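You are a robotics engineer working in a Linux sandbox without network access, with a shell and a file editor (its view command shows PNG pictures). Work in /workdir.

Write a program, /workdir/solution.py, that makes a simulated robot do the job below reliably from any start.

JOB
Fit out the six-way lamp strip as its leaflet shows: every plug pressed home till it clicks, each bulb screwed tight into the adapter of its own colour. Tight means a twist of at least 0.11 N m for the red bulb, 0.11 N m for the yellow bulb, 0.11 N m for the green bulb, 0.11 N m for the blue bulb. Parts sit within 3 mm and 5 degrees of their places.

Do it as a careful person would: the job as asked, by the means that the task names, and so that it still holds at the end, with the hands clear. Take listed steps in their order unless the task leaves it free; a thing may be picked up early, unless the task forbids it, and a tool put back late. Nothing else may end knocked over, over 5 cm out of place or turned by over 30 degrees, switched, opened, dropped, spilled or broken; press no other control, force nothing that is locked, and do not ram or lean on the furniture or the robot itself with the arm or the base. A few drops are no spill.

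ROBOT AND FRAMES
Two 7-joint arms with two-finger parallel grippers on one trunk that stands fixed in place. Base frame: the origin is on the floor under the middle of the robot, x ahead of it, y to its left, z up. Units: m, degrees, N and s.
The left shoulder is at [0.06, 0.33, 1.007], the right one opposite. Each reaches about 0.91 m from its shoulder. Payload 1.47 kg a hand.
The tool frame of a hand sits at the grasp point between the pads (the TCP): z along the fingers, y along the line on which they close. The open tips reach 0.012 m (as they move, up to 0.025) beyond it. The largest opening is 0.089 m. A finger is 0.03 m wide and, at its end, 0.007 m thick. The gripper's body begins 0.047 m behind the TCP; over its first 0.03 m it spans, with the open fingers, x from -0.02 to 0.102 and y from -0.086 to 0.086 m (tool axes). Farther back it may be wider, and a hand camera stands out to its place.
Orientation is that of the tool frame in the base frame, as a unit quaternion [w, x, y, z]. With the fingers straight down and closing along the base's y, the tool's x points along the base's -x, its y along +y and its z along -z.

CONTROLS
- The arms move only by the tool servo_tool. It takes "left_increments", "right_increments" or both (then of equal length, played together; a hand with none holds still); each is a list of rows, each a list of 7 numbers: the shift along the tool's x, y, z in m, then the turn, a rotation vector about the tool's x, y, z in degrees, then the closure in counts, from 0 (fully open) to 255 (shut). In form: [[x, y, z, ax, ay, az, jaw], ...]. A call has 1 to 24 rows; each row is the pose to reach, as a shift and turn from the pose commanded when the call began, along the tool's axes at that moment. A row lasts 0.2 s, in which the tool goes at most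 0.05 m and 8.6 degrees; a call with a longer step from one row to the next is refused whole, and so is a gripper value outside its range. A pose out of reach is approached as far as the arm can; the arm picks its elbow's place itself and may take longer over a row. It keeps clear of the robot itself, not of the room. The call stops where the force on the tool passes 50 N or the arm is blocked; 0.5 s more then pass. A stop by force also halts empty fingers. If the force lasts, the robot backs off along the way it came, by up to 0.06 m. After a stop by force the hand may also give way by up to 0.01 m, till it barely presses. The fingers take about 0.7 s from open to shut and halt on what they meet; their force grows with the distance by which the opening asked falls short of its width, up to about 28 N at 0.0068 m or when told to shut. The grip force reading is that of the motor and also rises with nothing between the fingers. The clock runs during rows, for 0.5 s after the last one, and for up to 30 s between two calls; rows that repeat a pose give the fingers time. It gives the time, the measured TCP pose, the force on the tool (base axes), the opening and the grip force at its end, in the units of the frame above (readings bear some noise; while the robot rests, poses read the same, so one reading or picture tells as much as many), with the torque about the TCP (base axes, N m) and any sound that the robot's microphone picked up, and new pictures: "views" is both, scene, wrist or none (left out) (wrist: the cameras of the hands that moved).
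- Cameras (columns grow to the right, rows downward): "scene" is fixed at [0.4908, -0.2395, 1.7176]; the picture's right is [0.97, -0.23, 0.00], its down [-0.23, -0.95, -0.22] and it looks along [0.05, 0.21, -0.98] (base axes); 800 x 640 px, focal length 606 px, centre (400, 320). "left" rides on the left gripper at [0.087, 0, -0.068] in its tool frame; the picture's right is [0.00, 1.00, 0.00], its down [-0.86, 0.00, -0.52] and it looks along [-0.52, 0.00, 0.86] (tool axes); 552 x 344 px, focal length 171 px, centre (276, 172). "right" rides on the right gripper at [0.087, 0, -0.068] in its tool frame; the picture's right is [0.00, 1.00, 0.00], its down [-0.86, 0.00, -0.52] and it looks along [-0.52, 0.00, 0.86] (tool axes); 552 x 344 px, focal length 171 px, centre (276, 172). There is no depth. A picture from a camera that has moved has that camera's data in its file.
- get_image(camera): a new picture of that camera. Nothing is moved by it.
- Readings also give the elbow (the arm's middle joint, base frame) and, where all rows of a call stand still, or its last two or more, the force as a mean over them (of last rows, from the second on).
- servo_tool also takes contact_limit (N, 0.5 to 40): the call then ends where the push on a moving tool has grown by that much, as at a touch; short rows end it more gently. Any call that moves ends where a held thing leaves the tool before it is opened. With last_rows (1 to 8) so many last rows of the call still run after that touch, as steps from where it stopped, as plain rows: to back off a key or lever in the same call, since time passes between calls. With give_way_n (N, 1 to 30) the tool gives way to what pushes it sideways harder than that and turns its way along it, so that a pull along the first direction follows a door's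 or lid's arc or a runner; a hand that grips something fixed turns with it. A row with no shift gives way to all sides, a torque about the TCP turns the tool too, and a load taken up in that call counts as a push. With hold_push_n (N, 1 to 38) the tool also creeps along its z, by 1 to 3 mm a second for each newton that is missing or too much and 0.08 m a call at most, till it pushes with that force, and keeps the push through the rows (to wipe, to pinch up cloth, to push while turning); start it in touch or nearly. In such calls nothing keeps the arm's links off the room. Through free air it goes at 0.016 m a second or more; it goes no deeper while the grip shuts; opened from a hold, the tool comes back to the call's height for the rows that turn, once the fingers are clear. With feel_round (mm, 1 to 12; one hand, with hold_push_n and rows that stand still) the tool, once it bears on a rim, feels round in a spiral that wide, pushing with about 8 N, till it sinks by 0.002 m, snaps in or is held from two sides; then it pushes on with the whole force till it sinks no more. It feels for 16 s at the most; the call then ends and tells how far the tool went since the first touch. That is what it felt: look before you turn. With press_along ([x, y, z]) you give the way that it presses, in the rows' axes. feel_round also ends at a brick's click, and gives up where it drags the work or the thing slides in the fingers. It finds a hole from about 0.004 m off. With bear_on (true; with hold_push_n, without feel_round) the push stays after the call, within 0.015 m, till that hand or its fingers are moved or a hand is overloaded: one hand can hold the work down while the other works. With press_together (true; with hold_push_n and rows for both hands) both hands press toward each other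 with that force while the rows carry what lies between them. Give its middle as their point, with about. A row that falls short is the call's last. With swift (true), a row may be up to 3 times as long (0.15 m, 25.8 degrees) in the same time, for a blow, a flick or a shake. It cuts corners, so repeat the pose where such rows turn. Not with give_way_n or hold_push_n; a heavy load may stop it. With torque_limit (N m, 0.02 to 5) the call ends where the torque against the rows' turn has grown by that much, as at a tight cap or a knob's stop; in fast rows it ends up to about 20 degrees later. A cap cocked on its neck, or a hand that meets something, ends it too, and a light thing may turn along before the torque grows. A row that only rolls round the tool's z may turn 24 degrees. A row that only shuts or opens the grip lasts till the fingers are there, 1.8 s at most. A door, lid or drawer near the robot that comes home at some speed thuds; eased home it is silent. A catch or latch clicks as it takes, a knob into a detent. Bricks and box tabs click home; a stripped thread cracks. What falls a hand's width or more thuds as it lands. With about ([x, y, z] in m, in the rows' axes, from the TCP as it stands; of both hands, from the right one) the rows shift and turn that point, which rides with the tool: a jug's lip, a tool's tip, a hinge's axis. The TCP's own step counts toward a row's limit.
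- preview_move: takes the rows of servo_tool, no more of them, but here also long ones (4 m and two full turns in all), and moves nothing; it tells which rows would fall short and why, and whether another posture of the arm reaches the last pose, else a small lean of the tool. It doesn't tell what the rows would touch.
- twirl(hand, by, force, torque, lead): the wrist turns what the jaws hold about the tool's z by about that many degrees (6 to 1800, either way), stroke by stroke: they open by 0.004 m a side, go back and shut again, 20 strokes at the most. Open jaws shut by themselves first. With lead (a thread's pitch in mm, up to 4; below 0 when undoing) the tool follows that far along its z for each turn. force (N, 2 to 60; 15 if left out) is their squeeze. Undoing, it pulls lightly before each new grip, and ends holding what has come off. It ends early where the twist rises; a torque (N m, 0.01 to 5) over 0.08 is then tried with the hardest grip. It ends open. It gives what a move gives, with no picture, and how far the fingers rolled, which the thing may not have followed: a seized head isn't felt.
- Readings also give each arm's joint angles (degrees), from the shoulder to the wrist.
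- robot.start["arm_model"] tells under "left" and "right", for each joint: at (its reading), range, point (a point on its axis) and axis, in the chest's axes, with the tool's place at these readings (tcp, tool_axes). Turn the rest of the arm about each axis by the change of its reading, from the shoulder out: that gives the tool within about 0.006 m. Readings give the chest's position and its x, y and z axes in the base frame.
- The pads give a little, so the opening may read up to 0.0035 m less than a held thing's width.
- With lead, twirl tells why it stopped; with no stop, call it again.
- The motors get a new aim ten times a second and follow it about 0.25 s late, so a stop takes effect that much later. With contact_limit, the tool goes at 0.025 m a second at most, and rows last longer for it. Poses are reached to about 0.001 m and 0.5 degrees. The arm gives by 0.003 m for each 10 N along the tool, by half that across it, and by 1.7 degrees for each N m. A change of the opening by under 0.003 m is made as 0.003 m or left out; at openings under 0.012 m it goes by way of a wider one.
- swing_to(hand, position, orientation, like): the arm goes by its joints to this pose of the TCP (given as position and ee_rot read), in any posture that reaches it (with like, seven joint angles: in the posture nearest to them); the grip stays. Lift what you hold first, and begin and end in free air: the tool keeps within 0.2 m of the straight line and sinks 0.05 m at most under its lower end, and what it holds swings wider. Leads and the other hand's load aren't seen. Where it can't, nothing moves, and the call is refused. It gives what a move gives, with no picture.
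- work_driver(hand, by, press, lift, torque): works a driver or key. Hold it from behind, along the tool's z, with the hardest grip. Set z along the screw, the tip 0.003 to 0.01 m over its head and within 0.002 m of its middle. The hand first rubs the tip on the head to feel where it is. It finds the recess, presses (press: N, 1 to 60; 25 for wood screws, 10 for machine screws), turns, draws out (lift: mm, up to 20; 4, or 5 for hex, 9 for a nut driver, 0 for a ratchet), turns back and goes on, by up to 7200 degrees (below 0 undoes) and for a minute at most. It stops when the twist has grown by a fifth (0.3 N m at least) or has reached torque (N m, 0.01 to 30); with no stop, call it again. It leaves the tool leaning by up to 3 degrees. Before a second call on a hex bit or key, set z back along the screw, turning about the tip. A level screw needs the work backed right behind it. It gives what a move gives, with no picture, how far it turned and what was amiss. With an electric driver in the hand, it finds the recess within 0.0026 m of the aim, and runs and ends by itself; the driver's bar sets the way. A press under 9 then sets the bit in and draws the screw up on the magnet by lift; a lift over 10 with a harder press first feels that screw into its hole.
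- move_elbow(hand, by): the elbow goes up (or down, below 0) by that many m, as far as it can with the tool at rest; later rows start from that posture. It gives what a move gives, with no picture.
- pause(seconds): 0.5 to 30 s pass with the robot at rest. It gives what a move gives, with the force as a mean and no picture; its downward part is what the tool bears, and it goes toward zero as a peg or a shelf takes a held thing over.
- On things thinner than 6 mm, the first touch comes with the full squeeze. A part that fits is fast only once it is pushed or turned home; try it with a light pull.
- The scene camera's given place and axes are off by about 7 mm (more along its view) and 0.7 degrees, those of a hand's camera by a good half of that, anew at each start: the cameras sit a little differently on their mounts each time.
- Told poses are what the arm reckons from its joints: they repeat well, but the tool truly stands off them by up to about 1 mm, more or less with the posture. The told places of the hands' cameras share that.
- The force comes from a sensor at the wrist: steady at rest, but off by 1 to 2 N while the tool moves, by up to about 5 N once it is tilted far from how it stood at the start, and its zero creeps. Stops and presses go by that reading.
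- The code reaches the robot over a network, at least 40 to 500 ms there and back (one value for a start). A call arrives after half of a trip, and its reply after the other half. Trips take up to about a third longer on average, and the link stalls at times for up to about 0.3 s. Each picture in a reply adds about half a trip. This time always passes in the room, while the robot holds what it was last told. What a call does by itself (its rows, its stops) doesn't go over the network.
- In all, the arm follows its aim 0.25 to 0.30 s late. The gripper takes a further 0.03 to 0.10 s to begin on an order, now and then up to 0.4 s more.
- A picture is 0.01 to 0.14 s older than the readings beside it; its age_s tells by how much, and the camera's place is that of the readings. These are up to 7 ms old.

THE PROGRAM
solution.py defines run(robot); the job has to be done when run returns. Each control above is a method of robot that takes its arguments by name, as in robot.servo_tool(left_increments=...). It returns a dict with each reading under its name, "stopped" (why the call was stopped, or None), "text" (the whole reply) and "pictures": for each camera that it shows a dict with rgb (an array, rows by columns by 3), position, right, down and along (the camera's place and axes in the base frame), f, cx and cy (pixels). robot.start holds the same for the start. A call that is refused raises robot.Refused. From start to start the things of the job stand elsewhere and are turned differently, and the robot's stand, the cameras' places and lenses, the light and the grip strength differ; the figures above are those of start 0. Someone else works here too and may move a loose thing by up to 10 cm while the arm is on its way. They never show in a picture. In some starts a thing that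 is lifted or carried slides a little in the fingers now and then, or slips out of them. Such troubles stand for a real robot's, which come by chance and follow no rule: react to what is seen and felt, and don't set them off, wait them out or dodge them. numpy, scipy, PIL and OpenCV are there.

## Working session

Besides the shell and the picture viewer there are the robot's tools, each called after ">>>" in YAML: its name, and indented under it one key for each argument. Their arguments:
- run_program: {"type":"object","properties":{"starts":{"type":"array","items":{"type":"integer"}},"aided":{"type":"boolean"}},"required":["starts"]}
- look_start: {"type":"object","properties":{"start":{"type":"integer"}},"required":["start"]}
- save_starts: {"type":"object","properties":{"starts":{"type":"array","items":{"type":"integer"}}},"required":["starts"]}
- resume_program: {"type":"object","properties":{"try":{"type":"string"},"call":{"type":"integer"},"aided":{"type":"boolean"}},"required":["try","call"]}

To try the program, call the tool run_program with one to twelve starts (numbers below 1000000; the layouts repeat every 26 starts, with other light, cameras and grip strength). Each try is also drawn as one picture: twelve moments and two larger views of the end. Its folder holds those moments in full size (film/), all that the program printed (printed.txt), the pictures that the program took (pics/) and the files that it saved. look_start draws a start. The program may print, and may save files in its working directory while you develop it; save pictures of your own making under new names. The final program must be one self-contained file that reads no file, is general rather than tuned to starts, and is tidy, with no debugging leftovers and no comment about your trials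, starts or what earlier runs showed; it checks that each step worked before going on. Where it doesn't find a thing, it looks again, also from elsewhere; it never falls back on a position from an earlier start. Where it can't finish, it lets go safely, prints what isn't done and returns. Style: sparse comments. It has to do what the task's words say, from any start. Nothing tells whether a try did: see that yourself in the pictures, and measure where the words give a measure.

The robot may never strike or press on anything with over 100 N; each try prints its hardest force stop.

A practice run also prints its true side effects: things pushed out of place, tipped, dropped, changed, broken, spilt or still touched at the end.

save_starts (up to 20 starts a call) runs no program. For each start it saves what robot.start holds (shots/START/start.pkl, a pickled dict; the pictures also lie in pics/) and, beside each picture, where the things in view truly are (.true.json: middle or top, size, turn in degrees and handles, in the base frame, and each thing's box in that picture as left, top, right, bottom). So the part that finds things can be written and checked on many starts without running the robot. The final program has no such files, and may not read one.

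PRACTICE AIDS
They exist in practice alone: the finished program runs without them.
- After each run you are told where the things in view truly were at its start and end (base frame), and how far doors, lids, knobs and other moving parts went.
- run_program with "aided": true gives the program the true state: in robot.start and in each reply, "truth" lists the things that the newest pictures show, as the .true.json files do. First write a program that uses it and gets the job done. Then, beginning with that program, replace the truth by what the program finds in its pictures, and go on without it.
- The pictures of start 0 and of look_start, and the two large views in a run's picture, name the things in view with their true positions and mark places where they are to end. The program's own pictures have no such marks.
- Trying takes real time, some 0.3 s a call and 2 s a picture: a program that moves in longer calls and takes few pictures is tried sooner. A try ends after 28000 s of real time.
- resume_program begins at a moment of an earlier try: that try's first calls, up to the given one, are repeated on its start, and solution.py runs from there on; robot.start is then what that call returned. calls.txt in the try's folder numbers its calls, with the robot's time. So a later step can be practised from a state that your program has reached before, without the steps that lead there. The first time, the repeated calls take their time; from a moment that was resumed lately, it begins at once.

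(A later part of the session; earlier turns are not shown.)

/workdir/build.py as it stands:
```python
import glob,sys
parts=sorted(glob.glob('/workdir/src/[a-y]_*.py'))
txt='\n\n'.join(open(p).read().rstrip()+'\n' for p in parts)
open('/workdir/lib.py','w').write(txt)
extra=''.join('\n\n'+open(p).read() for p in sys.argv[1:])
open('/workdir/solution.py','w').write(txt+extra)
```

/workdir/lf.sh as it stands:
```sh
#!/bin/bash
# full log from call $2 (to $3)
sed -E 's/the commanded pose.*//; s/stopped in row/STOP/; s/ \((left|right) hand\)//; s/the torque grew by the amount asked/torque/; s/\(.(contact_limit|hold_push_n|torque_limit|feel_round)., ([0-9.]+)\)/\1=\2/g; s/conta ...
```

```bash
cd /workdir && python3 build.py exp/dev.py && wc -l solution.py
```

```text
2225 solution.py
```

>>> run_program:
  starts: [224,225,227,230,233,234,235,236,237,238,239,240]

```text
start 224: the program ran to its end; ended at 1301 s after 630 calls; force stops 0; side effects: none; picture: runs/053_start224/film.png
truly, at the start (base frame, m): dome night light middle [0.221, -0.191, 0.754], turned 106.0 degrees; dome night light middle [0.447, -0.245, 0.753], turned 16.0 degrees; red bulb adapter middle [0.226, -0.295, 0.75], turned 82.0 degrees; yellow bulb adapter middle [0.425, -0.391, 0.75], turned -179.0 degrees; green bulb adapter middle [0.239, -0.619, 0.75], turned 55.0 degrees; blue bulb adapter middle [0.346, -0.686, 0.75], turned -168.0 degrees; red bulb middle [0.232, -0.428, 0.749], turned 79.0 degrees; yellow bulb middle [0.441, -0.509, 0.749], turned -63.0 degrees; green bulb middle [0.426, -0.581, 0.749], turned 180.0 degrees; blue bulb middle [0.375, -0.516, 0.772], turned -90.0 degrees; stand post middle [0.35, -0.76, 0.8], turned -90.0 degrees; stopper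 rod middle [0.408, -0.76, 0.806], turned -90.0 degrees; spacer sleeve middle [0.285, -0.845, 0.745], turned -90.0 degrees; clamp knob middle [0.28, -0.935, 0.741], turned -90.0 degrees; bean hopper middle [0.48, -0.76, 0.778], turned -90.0 degrees; swing arm middle [0.36, -0.938, 0.741], turned -96.0 degrees
truly, at the end (base frame, m): dome night light middle [0.515, -0.526, 0.781], turned -45.0 degrees; dome night light middle [0.516, -0.334, 0.781], turned 135.0 degrees; red bulb adapter middle [0.515, -0.27, 0.785], turned -45.0 degrees; yellow bulb adapter middle [0.515, -0.398, 0.785], turned 135.0 degrees; green bulb adapter middle [0.515, -0.462, 0.785], turned -45.0 degrees; blue bulb adapter middle [0.516, -0.59, 0.785], turned -45.0 degrees; red bulb middle [0.514, -0.269, 0.841], turned -74.0 degrees; yellow bulb middle [0.515, -0.398, 0.841], turned -89.0 degrees; green bulb middle [0.514, -0.461, 0.841], turned 171.0 degrees; blue bulb middle [0.516, -0.59, 0.841], turned -77.0 degrees; stand post middle [0.35, -0.76, 0.8], turned -90.0 degrees
The lamp strip is fitted out.

start 225: the program ran to its end; ended at 1419 s after 696 calls; force stops 0; side effects: none; picture: runs/053_start225/film.png
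truly, at the start (base frame, m): dome night light middle [0.575, 0.04, 0.753], turned -80.0 degrees; dome night light middle [0.408, -0.08, 0.753], turned 174.0 degrees; red bulb adapter middle [0.279, 0.053, 0.75], turned 131.0 degrees; yellow bulb adapter middle [0.703, -0.093, 0.75], turned -152.0 degrees; green bulb adapter middle [0.647, -0.282, 0.75], turned -60.0 degrees; blue bulb adapter middle [0.688, -0.169, 0.75], turned 43.0 degrees; red bulb middle [0.506, -0.182, 0.749], turned 102.0 degrees; yellow bulb middle [0.504, 0.13, 0.752], turned 70.0 degrees; green bulb middle [0.347, -0.008, 0.749], turned 171.0 degrees; blue bulb middle [0.595, -0.064, 0.772], turned -45.0 degrees; lamp strip leaflet middle [0.752, 0.232, 0.863], turned -44.0 degrees
truly, at the end (base frame, m): dome night light middle [0.565, 0.163, 0.781], turned 180.0 degrees; dome night light middle [0.701, 0.028, 0.781], turned 180.0 degrees; red bulb adapter middle [0.52, 0.209, 0.785], turned 180.0 degrees; yellow bulb adapter middle [0.61, 0.118, 0.785], turned 0.0 degrees; green bulb adapter middle [0.656, 0.073, 0.785], turned 0.0 degrees; blue bulb adapter middle [0.747, -0.018, 0.785], turned 180.0 degrees; red bulb middle [0.52, 0.208, 0.841], turned -172.0 degrees; yellow bulb middle [0.61, 0.118, 0.841], turned -96.0 degrees; green bulb middle [0.656, 0.072, 0.841], turned -128.0 degrees; blue bulb middle [0.748, -0.018, 0.841], turned -50.0 degrees
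the blue bulb does not get tight
The lamp strip is fitted out.

start 227: the program ran to its end; ended at 1881 s after 777 calls; force stops 0; side effects: none; picture: runs/053_start227/film.png
truly, at the start (base frame, m): dome night light middle [0.417, 0.211, 0.753], turned -160.0 degrees; dome night light middle [0.331, 0.199, 0.754], turned 127.0 degrees; red bulb adapter middle [0.298, 0.025, 0.75], turned -71.0 degrees; yellow bulb adapter middle [0.584, 0.067, 0.756], turned -163.0 degrees; green bulb adapter middle [0.625, 0.002, 0.75], turned 133.0 degrees; blue bulb adapter middle [0.6, -0.212, 0.75], turned 41.0 degrees; red bulb middle [0.685, -0.134, 0.749], turned -122.0 degrees; yellow bulb middle [0.43, -0.114, 0.749], turned -103.0 degrees; green bulb middle [0.381, 0.036, 0.772], turned -45.0 degrees; blue bulb middle [0.438, 0.092, 0.772], turned -19.0 degrees; lamp strip leaflet middle [0.711, 0.273, 0.863], turned -44.0 degrees
truly, at the end (base frame, m): dome night light middle [0.665, 0.063, 0.781], turned 0.0 degrees; dome night light middle [0.53, 0.199, 0.781], turned -180.0 degrees; red bulb adapter middle [0.484, 0.244, 0.785], turned 0.0 degrees; yellow bulb adapter middle [0.576, 0.154, 0.785], turned 180.0 degrees; green bulb adapter middle [0.621, 0.108, 0.785], turned 180.0 degrees; blue bulb adapter middle [0.711, 0.018, 0.785], turned 180.0 degrees; red bulb middle [0.484, 0.244, 0.841], turned 155.0 degrees; yellow bulb middle [0.576, 0.154, 0.841], turned -96.0 degrees; green bulb middle [0.622, 0.109, 0.841], turned -20.0 degrees; blue bulb middle [0.711, 0.018, 0.841], turned -54.0 degrees
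no way to bring the night light to its place
the night light is not where it was
the red bulb is not where it was
The lamp strip is fitted out.

start 230: the program ran to its end; ended at 1609 s after 688 calls; force stops 0; side effects: none; picture: runs/053_start230/film.png
truly, at the start (base frame, m): dome night light middle [0.495, 0.02, 0.773], turned -90.0 degrees; dome night light middle [0.41, 0.18, 0.754], turned 160.0 degrees; red bulb adapter middle [0.644, 0.029, 0.75], turned -140.0 degrees; yellow bulb adapter middle [0.632, -0.18, 0.75], turned 143.0 degrees; green bulb adapter middle [0.628, -0.105, 0.75], turned 173.0 degrees; blue bulb adapter middle [0.456, -0.277, 0.75], turned -63.0 degrees; red bulb middle [0.495, -0.066, 0.772], turned -90.0 degrees; yellow bulb middle [0.52, 0.251, 0.749], turned 22.0 degrees; green bulb middle [0.631, -0.029, 0.749], turned -160.0 degrees; blue bulb middle [0.55, -0.234, 0.749], turned 64.0 degrees; stand post middle [0.55, -0.31, 0.8], turned -90.0 degrees; stopper rod middle [0.608, -0.31, 0.806], turned -90.0 degrees; spacer sleeve middle [0.485, -0.395, 0.745], turned -90.0 degrees; bean hopper middle [0.68, -0.31, 0.778], turned -90.0 degrees; clamp knob middle [0.48, -0.485, 0.741], turned -90.0 degrees; swing arm middle [0.56, -0.487, 0.741], turned -96.0 degrees
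truly, at the end (base frame, m): dome night light middle [0.715, 0.116, 0.781], turned -45.0 degrees; dome night light middle [0.715, -0.076, 0.781], turned 135.0 degrees; red bulb adapter middle [0.715, 0.18, 0.785], turned -45.0 degrees; yellow bulb adapter middle [0.715, 0.053, 0.785], turned 135.0 degrees; green bulb adapter middle [0.715, -0.012, 0.785], turned 135.0 degrees; blue bulb adapter middle [0.715, -0.14, 0.785], turned -45.0 degrees; red bulb middle [0.714, 0.18, 0.841], turned -80.0 degrees; yellow bulb middle [0.714, 0.053, 0.841], turned 142.0 degrees; green bulb middle [0.714, -0.012, 0.841], turned 142.0 degrees; blue bulb middle [0.714, -0.139, 0.841], turned -155.0 degrees
the blue bulb is not where it was
The lamp strip is fitted out.

start 233: the program ran to its end; ended at 1568 s after 695 calls; force stops 0; side effects: none; picture: runs/053_start233/film.png
truly, at the start (base frame, m): dome night light middle [0.477, 0.011, 0.773], turned -45.0 degrees; dome night light middle [0.319, 0.047, 0.754], turned -144.0 degrees; red bulb adapter middle [0.64, 0.047, 0.75], turned -124.0 degrees; yellow bulb adapter middle [0.585, -0.174, 0.75], turned -53.0 degrees; green bulb adapter middle [0.613, 0.018, 0.777], turned -156.0 degrees; blue bulb adapter middle [0.71, -0.034, 0.75], turned -69.0 degrees; red bulb middle [0.574, 0.126, 0.749], turned -87.0 degrees; yellow bulb middle [0.46, 0.208, 0.749], turned -137.0 degrees; green bulb middle [0.456, -0.062, 0.749], turned -84.0 degrees; blue bulb middle [0.684, -0.16, 0.749], turned -116.0 degrees; stand post middle [0.75, -0.184, 0.8], turned -45.0 degrees; stopper rod middle [0.791, -0.143, 0.806], turned -45.0 degrees; lamp strip leaflet middle [0.74, 0.261, 0.863], turned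 -45.0 degrees; spacer sleeve middle [0.764, -0.29, 0.745], turned -45.0 degrees
truly, at the end (base frame, m): dome night light middle [0.565, 0.234, 0.781], turned 0.0 degrees; dome night light middle [0.701, 0.098, 0.781], turned -180.0 degrees; red bulb adapter middle [0.52, 0.279, 0.785], turned 180.0 degrees; yellow bulb adapter middle [0.611, 0.189, 0.785], turned 180.0 degrees; green bulb adapter middle [0.656, 0.144, 0.785], turned 0.0 degrees; blue bulb adapter middle [0.747, 0.053, 0.785], turned 0.0 degrees; red bulb middle [0.521, 0.28, 0.841], turned -54.0 degrees; yellow bulb middle [0.611, 0.189, 0.841], turned -152.0 degrees; green bulb middle [0.657, 0.144, 0.841], turned -94.0 degrees; blue bulb middle [0.747, 0.053, 0.841], turned -154.0 degrees
something holds the green adapter down
The lamp strip is fitted out.

start 234: the program ran to its end; ended at 1278 s after 558 calls; force stops 0; side effects: none; picture: runs/053_start234/film.png
truly, at the start (base frame, m): dome night light middle [0.647, -0.169, 0.753], turned 40.0 degrees; dome night light middle [0.364, 0.224, 0.753], turned -158.0 degrees; red bulb adapter middle [0.521, 0.11, 0.75], turned 142.0 degrees; yellow bulb adapter middle [0.499, 0.032, 0.777], turned -45.0 degrees; green bulb adapter middle [0.682, -0.123, 0.75], turned -34.0 degrees; blue bulb adapter middle [0.555, -0.209, 0.75], turned -49.0 degrees; red bulb middle [0.484, -0.158, 0.749], turned -105.0 degrees; yellow bulb middle [0.478, 0.146, 0.753], turned -142.0 degrees; green bulb middle [0.355, -0.014, 0.749], turned -14.0 degrees; blue bulb middle [0.597, 0.022, 0.749], turned 145.0 degrees; lamp strip leaflet middle [0.71, 0.263, 0.863], turned -45.0 degrees; stand post middle [0.714, -0.219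, 0.8], turned -45.0 degrees; stopper rod middle [0.755, -0.178, 0.806], turned -45.0 degrees; spacer sleeve middle [0.728, -0.325, 0.745], turned -45.0 degrees; bean hopper middle [0.806, -0.127, 0.778], turned -45.0 degrees; clamp knob middle [0.788, -0.392, 0.741], turned -45.0 degrees
truly, at the end (base frame, m): dome night light middle [0.666, 0.063, 0.781], turned 180.0 degrees; dome night light middle [0.529, 0.199, 0.781], turned 0.0 degrees; red bulb adapter middle [0.484, 0.244, 0.785], turned 180.0 degrees; yellow bulb adapter middle [0.576, 0.154, 0.785], turned 0.0 degrees; green bulb adapter middle [0.621, 0.108, 0.785], turned 180.0 degrees; blue bulb adapter middle [0.711, 0.018, 0.785], turned 180.0 degrees; red bulb middle [0.484, 0.244, 0.841], turned -108.0 degrees; yellow bulb middle [0.576, 0.154, 0.841], turned -111.0 degrees; green bulb middle [0.621, 0.108, 0.841], turned -84.0 degrees; blue bulb middle [0.711, 0.018, 0.841], turned 171.0 degrees
The lamp strip is fitted out.

start 235: the program ran to its end; ended at 1490 s after 660 calls; force stops 0; side effects: none; picture: runs/053_start235/film.png
truly, at the start (base frame, m): dome night light middle [0.485, -0.192, 0.753], turned -155.0 degrees; dome night light middle [0.28, -0.469, 0.753], turned -46.0 degrees; red bulb adapter middle [0.345, -0.158, 0.777], turned -90.0 degrees; yellow bulb adapter middle [0.277, -0.172, 0.75], turned 85.0 degrees; green bulb adapter middle [0.482, -0.455, 0.751], turned -173.0 degrees; blue bulb adapter middle [0.328, -0.569, 0.75], turned -167.0 degrees; red bulb middle [0.291, -0.387, 0.749], turned 129.0 degrees; yellow bulb middle [0.491, -0.339, 0.749], turned 51.0 degrees; green bulb middle [0.261, -0.309, 0.749], turned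 -152.0 degrees; blue bulb middle [0.425, -0.576, 0.749], turned -53.0 degrees; stand post middle [0.4, -0.66, 0.8], turned -90.0 degrees; stopper rod middle [0.458, -0.66, 0.806], turned -90.0 degrees; bean hopper middle [0.53, -0.66, 0.778], turned -90.0 degrees; spacer sleeve middle [0.335, -0.745, 0.745], turned -90.0 degrees; lamp strip leaflet middle [0.721, -0.31, 0.863], turned -89.0 degrees; clamp knob middle [0.33, -0.835, 0.741], turned -90.0 degrees
truly, at the end (base frame, m): dome night light middle [0.565, -0.235, 0.781], turned -45.0 degrees; dome night light middle [0.565, -0.426, 0.781], turned -45.0 degrees; red bulb adapter middle [0.565, -0.17, 0.785], turned -45.0 degrees; yellow bulb adapter middle [0.566, -0.299, 0.785], turned 135.0 degrees; green bulb adapter middle [0.566, -0.363, 0.785], turned 135.0 degrees; blue bulb adapter middle [0.565, -0.49, 0.785], turned -45.0 degrees; red bulb middle [0.565, -0.17, 0.841], turned 136.0 degrees; yellow bulb middle [0.566, -0.299, 0.841], turned -125.0 degrees; green bulb middle [0.566, -0.363, 0.841], turned 153.0 degrees; blue bulb middle [0.565, -0.49, 0.841], turned -109.0 degrees; spacer sleeve middle [0.335, -0.745, 0.745], turned -90.0 degrees
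no way to bring the green bulb to its place
The lamp strip is fitted out.

start 236: the program ran to its end; ended at 1474 s after 623 calls; force stops 0; side effects: none; picture: runs/053_start236/film.png
truly, at the start (base frame, m): dome night light middle [0.417, -0.094, 0.754], turned -166.0 degrees; dome night light middle [0.423, 0.197, 0.752], turned -43.0 degrees; red bulb adapter middle [0.238, 0.08, 0.75], turned -89.0 degrees; yellow bulb adapter middle [0.694, -0.158, 0.75], turned -95.0 degrees; green bulb adapter middle [0.636, -0.013, 0.752], turned 135.0 degrees; blue bulb adapter middle [0.471, -0.147, 0.75], turned 99.0 degrees; red bulb middle [0.6, -0.222, 0.749], turned -139.0 degrees; yellow bulb middle [0.498, 0.11, 0.749], turned -49.0 degrees; green bulb middle [0.381, 0.036, 0.772], turned -45.0 degrees; blue bulb middle [0.594, 0.033, 0.749], turned 58.0 degrees; lamp strip leaflet middle [0.73, 0.224, 0.863], turned -42.0 degrees; stand post middle [0.714, -0.219, 0.8], turned -45.0 degrees; stopper rod middle [0.755, -0.178, 0.806], turned -45.0 degrees
truly, at the end (base frame, m): dome night light middle [0.665, 0.063, 0.781], turned -180.0 degrees; dome night light middle [0.53, 0.199, 0.781], turned 0.0 degrees; red bulb adapter middle [0.485, 0.244, 0.785], turned 0.0 degrees; yellow bulb adapter middle [0.576, 0.153, 0.785], turned 180.0 degrees; green bulb adapter middle [0.621, 0.108, 0.785], turned 0.0 degrees; blue bulb adapter middle [0.711, 0.017, 0.785], turned 180.0 degrees; red bulb middle [0.485, 0.244, 0.841], turned -155.0 degrees; yellow bulb middle [0.576, 0.153, 0.841], turned -109.0 degrees; green bulb middle [0.62, 0.108, 0.841], turned -7.0 degrees; blue bulb middle [0.711, 0.017, 0.841], turned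 -86.0 degrees
The lamp strip is fitted out.

start 237: the program ran to its end; ended at 1148 s after 574 calls; force stops 0; side effects: none; picture: runs/053_start237/film.png
truly, at the start (base frame, m): dome night light middle [0.761, -0.198, 0.753], turned 78.0 degrees; dome night light middle [0.443, 0.081, 0.753], turned -135.0 degrees; red bulb adapter middle [0.337, -0.008, 0.75], turned 55.0 degrees; yellow bulb adapter middle [0.569, -0.11, 0.777], turned -45.0 degrees; green bulb adapter middle [0.646, -0.087, 0.75], turned -42.0 degrees; blue bulb adapter middle [0.411, -0.152, 0.75], turned -62.0 degrees; red bulb middle [0.696, -0.353, 0.749], turned 172.0 degrees; yellow bulb middle [0.572, -0.01, 0.749], turned -114.0 degrees; green bulb middle [0.452, -0.105, 0.772], turned -45.0 degrees; blue bulb middle [0.588, -0.331, 0.749], turned -96.0 degrees; stand post middle [0.785, -0.361, 0.8], turned -45.0 degrees; stopper rod middle [0.826, -0.32, 0.806], turned -45.0 degrees
truly, at the end (base frame, m): dome night light middle [0.736, -0.078, 0.781], turned 180.0 degrees; dome night light middle [0.6, 0.057, 0.781], turned -180.0 degrees; red bulb adapter middle [0.556, 0.103, 0.785], turned 180.0 degrees; yellow bulb adapter middle [0.646, 0.012, 0.785], turned 0.0 degrees; green bulb adapter middle [0.691, -0.033, 0.785], turned 0.0 degrees; blue bulb adapter middle [0.782, -0.124, 0.785], turned 180.0 degrees; red bulb middle [0.556, 0.103, 0.841], turned 140.0 degrees; yellow bulb middle [0.646, 0.012, 0.841], turned -83.0 degrees; green bulb middle [0.691, -0.034, 0.841], turned 4.0 degrees; blue bulb middle [0.782, -0.124, 0.841], turned -3.0 degrees
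The lamp strip is fitted out.

start 238: the program ran to its end; ended at 1383 s after 639 calls; force stops 0; side effects: none; picture: runs/053_start238/film.png
truly, at the start (base frame, m): dome night light middle [0.522, -0.168, 0.754], turned -106.0 degrees; dome night light middle [0.36, 0.225, 0.753], turned -151.0 degrees; red bulb adapter middle [0.356, 0.132, 0.777], turned -45.0 degrees; yellow bulb adapter middle [0.319, 0.065, 0.75], turned -103.0 degrees; green bulb adapter middle [0.715, -0.04, 0.75], turned -139.0 degrees; blue bulb adapter middle [0.657, -0.17, 0.75], turned 48.0 degrees; red bulb middle [0.519, 0.187, 0.752], turned 39.0 degrees; yellow bulb middle [0.558, 0.115, 0.749], turned 147.0 degrees; green bulb middle [0.405, -0.019, 0.749], turned 176.0 degrees; blue bulb middle [0.655, 0.013, 0.749], turned -130.0 degrees
truly, at the end (base frame, m): dome night light middle [0.565, 0.234, 0.781], turned -180.0 degrees; dome night light middle [0.7, 0.098, 0.781], turned -180.0 degrees; red bulb adapter middle [0.519, 0.279, 0.785], turned 0.0 degrees; yellow bulb adapter middle [0.61, 0.189, 0.785], turned 0.0 degrees; green bulb adapter middle [0.656, 0.144, 0.785], turned 180.0 degrees; blue bulb adapter middle [0.746, 0.053, 0.785], turned 180.0 degrees; red bulb middle [0.518, 0.28, 0.841], turned 142.0 degrees; yellow bulb middle [0.61, 0.189, 0.841], turned -100.0 degrees; green bulb middle [0.656, 0.144, 0.841], turned -110.0 degrees; blue bulb middle [0.746, 0.053, 0.841], turned 165.0 degrees
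The lamp strip is fitted out.

start 239: the program ran to its end; ended at 1418 s after 635 calls; force stops 0; side effects: none; picture: runs/053_start239/film.png
truly, at the start (base frame, m): dome night light middle [0.732, -0.177, 0.753], turned 66.0 degrees; dome night light middle [0.466, -0.215, 0.753], turned 71.0 degrees; red bulb adapter middle [0.379, -0.147, 0.75], turned -59.0 degrees; yellow bulb adapter middle [0.631, -0.088, 0.75], turned -100.0 degrees; green bulb adapter middle [0.592, -0.031, 0.75], turned 132.0 degrees; blue bulb adapter middle [0.737, -0.327, 0.75], turned 11.0 degrees; red bulb middle [0.537, 0.03, 0.749], turned -44.0 degrees; yellow bulb middle [0.568, -0.301, 0.749], turned 147.0 degrees; green bulb middle [0.46, 0.089, 0.749], turned -71.0 degrees; blue bulb middle [0.658, -0.385, 0.749], turned -134.0 degrees
truly, at the end (base frame, m): dome night light middle [0.736, -0.079, 0.781], turned -180.0 degrees; dome night light middle [0.601, 0.057, 0.781], turned -180.0 degrees; red bulb adapter middle [0.555, 0.103, 0.785], turned 180.0 degrees; yellow bulb adapter middle [0.645, 0.012, 0.785], turned 180.0 degrees; green bulb adapter middle [0.691, -0.033, 0.785], turned 180.0 degrees; blue bulb adapter middle [0.781, -0.124, 0.785], turned 180.0 degrees; red bulb middle [0.555, 0.103, 0.841], turned -85.0 degrees; yellow bulb middle [0.644, 0.012, 0.841], turned -177.0 degrees; green bulb middle [0.69, -0.034, 0.841], turned 114.0 degrees; blue bulb middle [0.781, -0.124, 0.841], turned -95.0 degrees
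the red adapter does not go in
The lamp strip is fitted out.

start 240: the program ran to its end; ended at 1339 s after 662 calls; force stops 0; side effects: none; picture: runs/053_start240/film.png
truly, at the start (base frame, m): dome night light middle [0.462, -0.197, 0.754], turned -144.0 degrees; dome night light middle [0.374, 0.164, 0.754], turned -139.0 degrees; red bulb adapter middle [0.346, -0.094, 0.75], turned 166.0 degrees; yellow bulb adapter middle [0.714, -0.17, 0.75], turned -62.0 degrees; green bulb adapter middle [0.663, -0.235, 0.75], turned 83.0 degrees; blue bulb adapter middle [0.564, -0.217, 0.777], turned -45.0 degrees; red bulb middle [0.531, -0.285, 0.749], turned -124.0 degrees; yellow bulb middle [0.464, 0.08, 0.749], turned -122.0 degrees; green bulb middle [0.259, 0.037, 0.749], turned 103.0 degrees; blue bulb middle [0.61, -0.052, 0.749], turned -51.0 degrees; lamp strip leaflet middle [0.718, 0.153, 0.863], turned -44.0 degrees; stand post middle [0.714, -0.29, 0.8], turned -45.0 degrees
truly, at the end (base frame, m): dome night light middle [0.666, -0.008, 0.781], turned 180.0 degrees; dome night light middle [0.53, 0.128, 0.781], turned 0.0 degrees; red bulb adapter middle [0.484, 0.173, 0.785], turned 180.0 degrees; yellow bulb adapter middle [0.576, 0.083, 0.785], turned 0.0 degrees; green bulb adapter middle [0.621, 0.037, 0.785], turned 180.0 degrees; blue bulb adapter middle [0.712, -0.053, 0.785], turned 0.0 degrees; red bulb middle [0.484, 0.173, 0.841], turned -77.0 degrees; yellow bulb middle [0.576, 0.083, 0.841], turned -134.0 degrees; green bulb middle [0.62, 0.037, 0.841], turned -71.0 degrees; blue bulb middle [0.712, -0.053, 0.841], turned -131.0 degrees
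the night light is not where it was
The lamp strip is fitted out.
```

```bash
cd /workdir && cp tmp/final_v1.py solution.py; grep -h "SETBACK\|REFUSED" runs/053_start{225,227,233,235,239,240}/log.txt | cut -c1-150; echo; grep -E "NOTE (bore|screwed)" runs/053_start225/log.txt | cut -c1-100; echo; for k in 224 225 227 230 233 234 235 236 237 238 239 240; do echo -n "$k picks $(grep -c 'NOTE pick' runs/053_start$k/log.txt) snaps $(grep -c 'heard: .*snap' runs/053_start$k/log.txt) twists "; grep -B3 "NOTE screwed" runs/053_start$k/log.txt | grep "NOTE bore" | awk '{printf "%s ", $5}'; echo; done
```

```text
671 1374 SETBACK the blue bulb does not get tight
82 204 SETBACK no way to bring the night light to its place
87 212 REFUSED swing_to left [ -3 -36  60 167 122 -20  30] [368.9 256.5 929.4] it found no way ther
123 288 SETBACK the night light is not where it was
290 688 SETBACK the red bulb is not where it was
126 285 SETBACK something holds the green adapter down
27 67 SETBACK no clear way for the arm
27 67 SETBACK no clear way for the arm
27 67 SETBACK no clear way for the arm
27 67 SETBACK no clear way for the arm
27 67 SETBACK no way to bring the green bulb to its place
27 67 SETBACK no clear way for the arm
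27 67 SETBACK no clear way for the arm
27 67 SETBACK no clear way for the arm
27 67 SETBACK no clear way for the arm
27 67 SETBACK no clear way for the arm
66 164 REFUSED swing_to right [ 54  44 -27  97 -13  97 125] [ 432.7 -222.1  823.2] it found no way ther
201 446 REFUSED swing_to left [-19 -62   4 155  -5  84 -35] [ 246.7  406.7 1009.6] it found no way ther
42 113 REFUSED swing_to right [ 27   9   2 149  57 -21  20] [ 520.1 -228.3  840.5] it found no way ther
42 113 REFUSED swing_to right [ 27   9   2 149  57 -21  20] [ 520.1 -228.3  840.5] it found no way ther
43 116 REFUSED swing_to right [ 28  10   6 147  61 -35  -1] [ 540.8 -226.4  890.5] it found no way ther
43 116 SETBACK no clear way for the arm
43 116 REFUSED swing_to right [ 26  34   9 140  53 -58  -9] [ 561.5 -224.6  822.5] it found no way ther
43 116 REFUSED swing_to right [ 27  22   6 146  54 -43   3] [ 545.9 -225.9  839.5] it found no way ther
144 327 SETBACK the red adapter does not go in
121 257 SETBACK the night light is not where it was

379 816  NOTE bore 0.154 at -64
380 817 NOTE screwed red bulb 710 sw 75 sl 0 [ 0.2 -0.3  0.1]
440 966  NOTE bore 0.163 at -57
441 967 NOTE screwed yellow bulb 711 sw 75 sl 0 [ 0.1 -1.3  0. ]
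515 1126  NOTE bore 0.163 at -33
516 1127 NOTE screwed green bulb 709 sw 45 sl 0 [-0.2 -1.5  0. ]
693 1414  NOTE bore 0.166 at -42
694 1415 NOTE screwed blue bulb 709 sw 45 sl 36 [ 1.  -0.9 -0.6]

224 picks 21 snaps 6 twists 0.161 0.156 0.157 0.159 
225 picks 19 snaps 6 twists 0.154 0.163 0.163 0.166 
227 picks 25 snaps 6 twists 0.178 0.170 0.160 0.145 
230 picks 20 snaps 6 twists 0.156 0.141 0.170 0.164 
233 picks 23 snaps 6 twists 0.151 0.151 0.151 0.166 
234 picks 16 snaps 6 twists 0.158 0.153 0.159 0.170 
235 picks 23 snaps 6 twists 0.153 0.176 0.167 0.152 
236 picks 20 snaps 6 twists 0.151 0.180 0.167 0.190 
237 picks 17 snaps 6 twists 0.161 0.159 0.181 0.169 
238 picks 20 snaps 6 twists 0.172 0.152 0.154 0.155 
239 picks 18 snaps 6 twists 0.150 0.180 0.162 0.179 
240 picks 21 snaps 6 twists 0.169 0.156 0.169 0.169 
```

```bash
cd /workdir && grep -E "^[0-9]+ [0-9]+ +(NOTE )?(bore|run_down|tighten|plan)" runs/053_start225/log.txt | awk '$1>=560 && $1<=694' | cut -c1-90 | tr '\n' ';' | sed 's/  */ /g'; echo; W=150 ./lf.sh 053_start225 652 671
```

```text
562 1211 run_down False -0.022;563 1212 bore -0.017 at -9;572 1226 tighten False -0.030;573 1227 bore -0.009 at -7;576 1231 run_down False -0.042;577 1232 bore -0.041 at -42;587 1246 tighten False 0.006;588 1248 bore 0.007 at -1;593 1257 run_down True -0.009;595 1260 bore 0.031 at 45;599 1267 run_down False -0.072;600 1268 bore -0.063 at -12;609 1282 tighten False 0.010;610 1284 bore 0.019 at -7;615 1291 run_down False 0.006;616 1292 bore 0.021 at 9;625 1306 tighten False 0.015;626 1307 bore 0.005 at -7;629 1313 run_down False 0.042;630 1314 bore 0.036 at -24;639 1327 tighten False 0.013;640 1328 bore 0.016 at -7;644 1335 run_down False 0.072;646 1338 bore 0.052 at 6;655 1352 tighten False 0.028;656 1353 bore 0.027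 at -7;659 1358 run_down False 0.015;660 1359 bore 0.002 at -42;669 1372 tighten False -0.004;670 1373 bore 0.007 at -7;676 1381 plan screw 45 blue bulb right cost 2.17 slant 36 roll 0 open 52 0.3s;683 1394 bore -0.001 at -0;687 1405 run_down False -0.179;688 1406 bore -0.189 at 14;692 1412 tighten True 0.184;693 1414 NOTE bore 0.166 at -42;
652 1347.5 l servo 4 [738. -17.5 868.5] g 43.5 F [0.3,0.5,0.2] T [0.14,0.11,0.04] 
653 1349.0 l servo 4 [737.8 -16.6 868.3] g 43.5 F [0.4,1.7,-0.2] T [0.2,0.08,0.03] 
654 1350.4 l servo 4 [738.5 -15.5 868.4] g 43.5 F [1.2,0.9,0.1] T [0.14,0.0,0.01] 
655 1351.9 l servo 4 [738.2 -14.6 868.3] g 43.5 F [0.8,1.9,-0.1] T [0.26,0.05,0.02] 
655 1352 tighten False 0.028
656 1353.0 l servo 1 [738. -15.5 868.4] g 52.4 F [0.3,0.1,-0.2] T [0.02,0.08,-0.02] 
656 1353 bore 0.027 at -7
657 1355.0 l servo 6 [737.6 -21.3 868.5] g 52.4 F [0.2,0.0,0.3] T [0.01,0.1,0.03] 
658 1356.8 l servo 1 [737.4 -21. 868.7] g 44.1 F [0.3,0.3,0.1] T [-0.01,0.09,0.01] 
659 1357.8 l servo 4 push=3 tl=0.06 [737.1 -20.2 868.6] g 44.1 F [0.6,0.0,0.9] T [0.04,0.1,0.04] STOP 2: torque; 
659 1358 run_down False 0.015
660 1358.9 l servo 1 [737.1 -20.2 868.6] g 52.4 F [0.7,-0.1,0.3] T [0.03,0.16,0.05] 
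660 1359 bore 0.002 at -42
661 1359.8 l servo 1 [738.2 -20.3 868.2] g 52.4 F [0.6,0.1,0.2] T [0.01,0.14,0.03] 
662 1361.4 l servo 1 [737.9 -20.6 868.2] g 43.5 F [0.1,0.5,0.3] T [-0.02,0.1,-0.01] 
663 1362.8 l servo 4 [737.8 -20.4 868.2] g 43.5 F [0.4,0.1,0.0] T [0.02,0.1,0.04] 
664 1364.3 l servo 4 [737.5 -19.7 868.2] g 43.5 F [0.6,0.3,0.1] T [0.03,0.15,0.04] 
665 1365.9 l servo 4 [737.6 -19. 868.3] g 43.5 F [-0.6,0.8,-0.4] T [0.09,0.17,0.07] 
666 1367.3 l servo 4 [737.7 -18.2 868.1] g 43.5 F [0.1,0.7,-0.2] T [0.03,0.13,0.02] 
667 1368.8 l servo 4 [737.7 -17.5 867.9] g 43.5 F [0.5,0.3,-0.1] T [0.04,0.13,0.01] 
668 1370.3 l servo 4 [738. -16.4 868.1] g 43.5 F [0.4,0.0,0.0] T [0.06,0.13,0.04] 
669 1371.8 l servo 4 [738.3 -15.8 867.8] g 43.5 F [0.6,0.7,0.0] T [0.02,0.12,-0.02] 
669 1372 tighten False -0.004
670 1372.8 l servo 1 [738.3 -16. 868. ] g 52.4 F [0.6,0.2,0.2] T [0.01,0.14,-0.04] 
670 1373 bore 0.007 at -7
671 1374.1 l servo 3 [737.9 -15.8 917.5] g 52.4 F [0.2,-0.6,-0.1] T [0.09,0.08,0.04] 
671 1374 SETBACK the blue bulb does not get tight
671 1374 == checkpoint
```

```bash
cd /workdir && W=150 ./lf.sh 053_start233 108 128; echo; W=150 ./lf.sh 053_start235 17 40 | grep -v "no clear way"
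```

```text
108 258.7 r swing 0 [659.7 -48.3 831.1] g 54.4 F [0.2,0.1,0.2] T [-0.03,0.04,0.04] [ -11 55 40 76 4 58 -140]
109 259 look 98 drift [-0. -0.1 -0.1]
110 260.5 r swing 0 [649.4 -33.9 844.4] g 54.4 F [0.0,0.0,0.2] T [0.01,0.02,0.01] [ -3 47 34 80 -4 55 -130]
111 262.6 r swing 0 [628.6 -3.9 867.6] g 54.4 F [0.7,-0.1,-0.2] T [0.02,0.1,0.02] [ 19 35 15 89 -16 48 -112]
112 263 look 100 drift [ 0. -0.4 -0.4]
112 263 found green adapter [613.3 18. 775.1] tilt 0
112 263 0.4s
112 263 review green adapter [613.3 18. 775.2] tilt 0
112 263 inspect green adapter [613.3 18. 775.2] tilt 0
112 263 NOTE pick green adapter right cost 1.97 sl-50 d1 op53 ->14
113 265.8 r servo 1 [628.5 -4. 867.5] g 54.4 F [0.7,0.1,-0.1] T [-0.01,0.11,0.02] 
114 267.3 r swing 0 [602.5 25.1 856.1] g 54.4 F [0.3,0.0,-0.4] T [-0.01,0.03,0.0] [ 35 40 8 82 -36 61 -84]
115 268.8 r swing 0 [577.5 53.7 846.9] g 54.4 F [0.6,-0.5,-0.1] T [0.04,0.05,0.01] [ 51 47 1 78 -54 73 -58]
116 269 look 4 drift [ 0. -0. 0.]
116 269 review green adapter [613.2 17.9 775.6] tilt 1
117 270.3 r servo 1 [576.8 54.2 846.6] g 54.4 F [0.8,0.2,0.0] T [-0.01,0.08,-0.06] 
118 273.5 r servo 12 cl=6 [603.9 26.7 815.7] g 54.4 F [0.6,-0.1,-0.2] T [-0.01,0.04,-0.03] 
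119 274.9 r servo 1 [603.8 26.7 815.4] g 40.4 F [0.8,-0.2,-0.1] T [-0.04,0.07,0.02] 
120 276.4 r servo 24 cl=7 [603.8 26.7 815.9] g 40.4 F [0.1,0.0,-0.4] T [-0.05,0.1,0.02] STOP 4: force; 
121 277.9 r servo 23 cl=7 [603.6 26.7 816.8] g 40.4 F [-0.2,0.0,0.3] T [-0.04,0.13,0.01] STOP 4: force; 
122 279.4 r servo 23 cl=7 [603.6 26.7 817. ] g 40.4 F [0.4,0.1,-0.6] T [0.0,0.12,0.02] STOP 4: force; 
123 281.0 r servo 23 cl=7 [603.7 26.8 817.5] g 40.4 F [-0.2,0.1,0.0] T [0.01,0.15,0.01] STOP 4: force; 
124 282.1 r servo 11 cl=3 [603.6 26.9 817.4] g 40.4 F [0.3,0.1,0.1] T [-0.04,0.06,0.01] STOP 2: force; 
124 282 lower -> 49.2
125 283.2 r servo 1 [603.6 26.9 817.4] g 48.0 F [0.6,0.1,0.0] T [0.0,0.06,-0.05] 
126 284.6 r servo 3 [603.8 26.2 866. ] g 48.0 F [0.6,-0.2,-0.2] T [0.02,0.04,-0.02] 
126 285 SETBACK something holds the green adapter down
126 285 == checkpoint
127 287.5 r swing 0 [ 324.1 -456.1 1004.7] g 48.0 F [0.6,-0.1,0.2] T [0.02,0.06,-0.01] [ 2 -10 -10 124 -20 100 -49]
128 289.4 r swing 0 [ 71.4 -660.2 1098.2] g 48.0 F [0.5,0.3,0.2] T [-0.04,0.1,0.01] [-44 -35 -31 121 -17 90 -41]

17 46 gauge left [ 386.4 -329.5 754.3] -89.98 [ 0.1 180.1 25.1] [-0.2 1.2 -9.9 2.5 1.3 -4.2] [294,232,150,210,181] 0.8s
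18 49.1 l swing 0 [ 259.2 -238.4 835.7] g 88.8 F [0.1,-0.2,0.2] T [0.03,0.02,-0.01] [ 53 26 16 114 24 25 -13]
19 49 look 40 drift [0.2 0.1 0.2]
19 49 found green bulb [ 262.2 -308.4 749.5] tilt 78
19 49 0.2s
19 49 review green bulb [ 262.2 -308.4 749.6] tilt 78
19 49 inspect green bulb [ 262.2 -308.4 749.6] tilt 78
19 49 NOTE pick green bulb left cost 2.26 sl-50 d11 op57 ->23
20 52.3 l servo 1 [ 259.1 -238.5 835.7] g 57.0 F [0.2,-0.2,0.1] T [0.03,0.03,-0.01] 
21 53.9 l swing 0 [ 243.8 -267.7 807.7] g 57.0 F [0.2,-0.3,0.0] T [0.04,0.03,0.0] [ 83 30 -10 117 -1 6 12]
22 54 look 68 drift [ 0.2 0.2 -0. ]
22 54 review green bulb [ 262.1 -308.5 749.4] tilt 78
23 55.5 l servo 1 [ 243.9 -267.6 807.8] g 57.0 F [0.0,-0.1,0.1] T [0.02,0.0,0.0] 
24 58.9 l servo 12 cl=6 [ 254.2 -289.2 764.2] g 57.0 F [0.2,-0.1,0.1] T [0.02,0.03,-0.01] 
25 61.7 l servo 1 [ 253. -289. 764.1] g 43.7 F [0.0,-0.1,0.1] T [0.02,0.0,0.01] 
26 67.3 l servo 24 [ 252.5 -289.2 809.6] g 43.7 F [0.3,-0.4,-0.3] T [0.06,0.03,-0.01] 
27 67 look 81 drift [ 0.1 0.1 -0.1]
27 67 load [ 0.1 0.1 12.2] [-44.2 -0. -36.4] green bulb [ 262.6 -307.9 796.2] tilt 79
27 67 SETBACK no way to bring the green bulb to its place
27 67 == checkpoint
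28 73.5 l swing 0 [ 333.6 -302.9 811.9] g 43.7 F [0.7,0.1,-0.3] T [-0.02,0.09,-0.05] [ 56 40 11 98 0 18 -18]
29 75.0 l swing 0 [ 375. -308. 813.] g 43.7 F [0.3,-0.3,0.0] T [0.05,0.04,-0.02] [ 45 46 20 90 1 23 -34]
30 75 look 175 drift [-0.1 0.2 0.2]
30 75 load [-0.3 0.1 13. ] [-44.4 -0.1 -36.2] green bulb [ 375.5 -329. 798.5] tilt 79
31 79.3 l servo 12 cl=3 [ 374.4 -308.8 787.1] g 43.7 F [0.4,-0.1,0.7] T [-0.01,0.02,0.0] STOP 12: force; 
31 79 lower -> -1.2
32 80.6 l servo 1 [ 374.3 -309. 787.2] g 52.5 F [-0.1,-0.1,0.2] T [0.04,0.0,0.01] 
33 82.0 l servo 3 [ 374.7 -309.1 837.3] g 52.5 F [0.2,-0.3,0.5] T [0.08,0.03,-0.01] 
34 84.3 l swing 0 [327.4 254.3 967.8] g 52.5 F [0.2,0.0,0.4] T [0.0,0.0,0.02] [ -3 -17 15 132 5 89 -44]
35 87.4 l swing 0 [ 72.6 659.8 1096.9] g 52.5 F [0.3,0.0,0.1] T [-0.01,0.05,0.01] [-70 -29 -13 122 -6 86 -53]
36 87 found night light [ 486.7 -191.1 752.3] tilt 90
36 87 found night light [ 281.3 -468.4 752.5] tilt 90
36 87 found red adapter [ 346.9 -157.5 775.8] tilt 1
36 87 found yellow adapter [ 278.8 -170.9 748.6] tilt 90
36 87 found green adapter [ 484.6 -454.6 749.1] tilt 90
36 87 found blue adapter [ 329.4 -569.1 749.7] tilt 90
36 87 found red bulb [ 293.1 -387.2 748.2] tilt 78
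36 87 found yellow bulb [ 493.2 -339.4 747.8] tilt 78
36 87 found green bulb [ 375.9 -330.2 771.3] tilt 78
36 87 found blue bulb [ 427.6 -576.8 747.5] tilt 78
36 87 4.5s
36 87 NOTE boxed [] 5s
36 87 == checkpoint
36 87 plan lay_down 0 night light right cost 2.59 slant 90 roll 0 open 81 4.5s
37 104.4 r swing 0 [ 441.2 -301. 884.4] g 88.8 F [-0.5,0.5,-0.6] T [-0.05,-0.03,0.03] [-12 -4 13 135 7 57 130]
38 106.0 r swing 0 [ 510.7 -166.6 824.7] g 88.8 F [-0.2,0.4,0.3] T [-0.08,-0.03,0.01] [ 2 13 15 128 11 37 129]
39 106 look 73 drift [ 0.2 -0.4 -0.1]
40 109.2 r swing 0 [ 459.2 -173.1 825. ] g 88.8 F [-0.3,0.4,0.2] T [-0.07,-0.04,0.02] [ 12 11 8 128 3 50 45]
```

```bash
cd /workdir && W=130 ./lf.sh 053_start233 129 215 | grep -E "green adapter|STOP|plan" | head -30; for d in runs/*_start{25,51,77,103,207,18,44,70,200,226}; do [ -f $d/log.txt ] && echo "$d $(grep -c 'holds the' $d/log.txt)"; done 2>/dev/null | tail -12; grep -n -A12 "NOTE pick green adapter" runs/048_start207/log.txt | head -16 | cut -c1-140
```

```text
129 289 found green adapter [613.5 17.5 774.9] tilt 0
129 289 plan lay_down 0 green adapter right cost 3.27 slant -50 roll 0 open 53 12.8s
135 314 found green adapter [613.4 17.8 774.9] tilt 1
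135 314 review green adapter [613.4 17.8 775. ] tilt 1
135 314 inspect green adapter [613.4 17.8 775. ] tilt 1
135 314 NOTE pick green adapter right cost 2.30 sl-50 d1 op53 ->14
139 320 review green adapter [613.3 17.6 775.4] tilt 1
144 333 load [ 4.6 -0.1 24.5] [-43.4 0. -37.5] green adapter [615.6 15.9 820.9] tilt 1
147 341 load [ 5.1 -0. 21.8] [-43.5 0. -37.3] green adapter [525.9 60.5 800.9] tilt 90
148 343.8 r servo 13 cl=3 [499.9 88.5 787.6] g 40.4 F [0.8,0.3,0.1] T [0.01,0.1,-0.04] STOP 10: force; 
150 346 plan stand_up 0 green adapter right cost 1.67 slant 66 roll 0 open 53 11.5s
156 365 found green adapter [525.6 58.8 772.8] tilt 89
156 365 review green adapter [525.5 58.9 772.9] tilt 90
156 365 inspect green adapter [525.5 58.9 772.9] tilt 90
156 365 NOTE pick green adapter right cost 2.01 sl66 d7 op53 ->19
160 375 review green adapter [526. 58.3 773.1] tilt 89
165 387 load [-8.3 -0. 16.9] [ 52.7 -0.1 -22.6] green adapter [526.3 57.6 819.6] tilt 90
168 392 load [-8.4 -0. 17.1] [ 52.6 -0.1 -22.6] green adapter [473.1 128.2 805.1] tilt 0
169 396.7 r servo 18 cl=3 [466.7 117.4 809.2] g 40.8 F [0.5,-0.2,1.0] T [-0.04,0.08,0.08] STOP 18: force; 
171 399 plan plug_in 30 green adapter left cost 1.56 slant 12 roll 0 open 53 3.0s
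171 399 NOTE pick green adapter left cost 1.56 sl12 d11 op53 ->31
177 416 review green adapter [473. 128.1 774.8] tilt 1
182 428 load [ 0. 0. 13.7] [ 11.7 0. -56.1] green adapter [473.8 128.6 820.1] tilt 1
184 430 load [ 0. 0. 13.7] [ 11.7 0. -56.1] green adapter [656. 143.1 825.3] tilt 0
186 434.4 l servo 11 cl=3 [654.5 145.7 834.4] g 40.8 F [-0.2,-0.2,0.3] T [0.02,-0.07,0.01] STOP 9: force; 
191 447.9 l servo 11 cl=3 [654.6 142.3 834.3] g 40.8 F [0.0,0.1,0.3] T [-0.03,-0.05,0.0] STOP 9: force; 
196 463.2 l servo 11 cl=3 [654.2 148.7 834.4] g 40.8 F [-0.7,-0.4,0.2] T [0.05,-0.12,0.02] STOP 9: force; 
201 475.4 l servo 11 cl=3 [658. 145.2 834.2] g 40.8 F [0.5,-0.1,0.0] T [0.01,0.05,0.0] STOP 8: force; 
206 489.5 l servo 11 cl=3 [651.7 144.7 834.4] g 40.8 F [0.0,-0.2,0.1] T [0.02,-0.05,0.01] STOP 8: force; 
207 492.6 l servo 21 push=5 tl=0.06 [651.4 145.5 829.2] g 40.8 F [0.4,-0.2,1.5] T [0.01,-0.06,0.11] STOP 12: torque; 
runs/028_start25 0
runs/035_start77 0
runs/036_start77 0
runs/048_start207 0
runs/027_start18 0
runs/029_start18 0
runs/030_start44 0
runs/031_start70 0
runs/032_start70 0
runs/048_start200 0
163:107 242 NOTE pick green adapter right cost 1.98 sl-50 d1 op53 ->14
164-     108 244.7 r servo 1 [628.3  -4.3 867.7] g 54.5 F [0.2, 0.1, -0.1] T [0.0, 0.02, 0.01] 
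165-     109 246.2 r swing 0 [602.3  24.5 858. ] g 54.5 F [0.0, 0.2, 0.1] T [0.01, 0.01, 0.01] [ 48  39 -10  83 -22  57 -91]
166-     110 247.8 r swing 0 [577.1  53.4 847.7] g 54.5 F [0.3, 0.5, 0.1] T [-0.02, 0.05, -0.06] [ 62  48 -15  79 -43  67 -62]
167-111 248  look 8 drift [-0. -0.  0.]
168-111 248  review green adapter [613.7  17.8 776.1] tilt 1
169-     112 249.1 r servo 1 [576.8  53.6 847.9] g 54.5 F [0.3, 0.5, 0.0] T [-0.03, 0.03, -0.06] 
170-     113 252.2 r servo 12 ('contact_limit', 6) [603.9  26.1 815.8] g 54.5 F [0.1, 0.5, -0.1] T [-0.04, 0.01, -0.03] 
171-     114 253.8 r servo 1 [604.   26.5 816.1] g 39.9 F [0.5, 0.8, 0.1] T [0.0, 0.01, -0.03] 
172-     115 259.3 r servo 24 ('contact_limit', 7) [603.7  26.3 861.7] g 39.9 F [0.4, 0.2, -0.4] T [0.0, 0.04, -0.03] 
173-116 259  look 22 drift [-0.1  0.1 -0.3]
174-116 259  load [ 3.9 -0.  22.8] [-43.4   0.  -37.4] green adapter [614.   16.2 823.5] tilt 1
175-     117 267.0 r swing 0 [499.5  87.4 874.5] g 39.9 F [0.3, 0.2, -0.4] T [0.0, 0.05, -0.02] [ 60  38  -4  84 -39  72 119]
--
196:129 292 NOTE pick green adapter right cost 1.07 sl74 d11 op53 ->19
197-     130 295.4 r servo 1 [499.9  83.  843.8] g 53.1 F [0.0, 0.1, -0.1] T [0.0, -0.01, 0.01] 
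```

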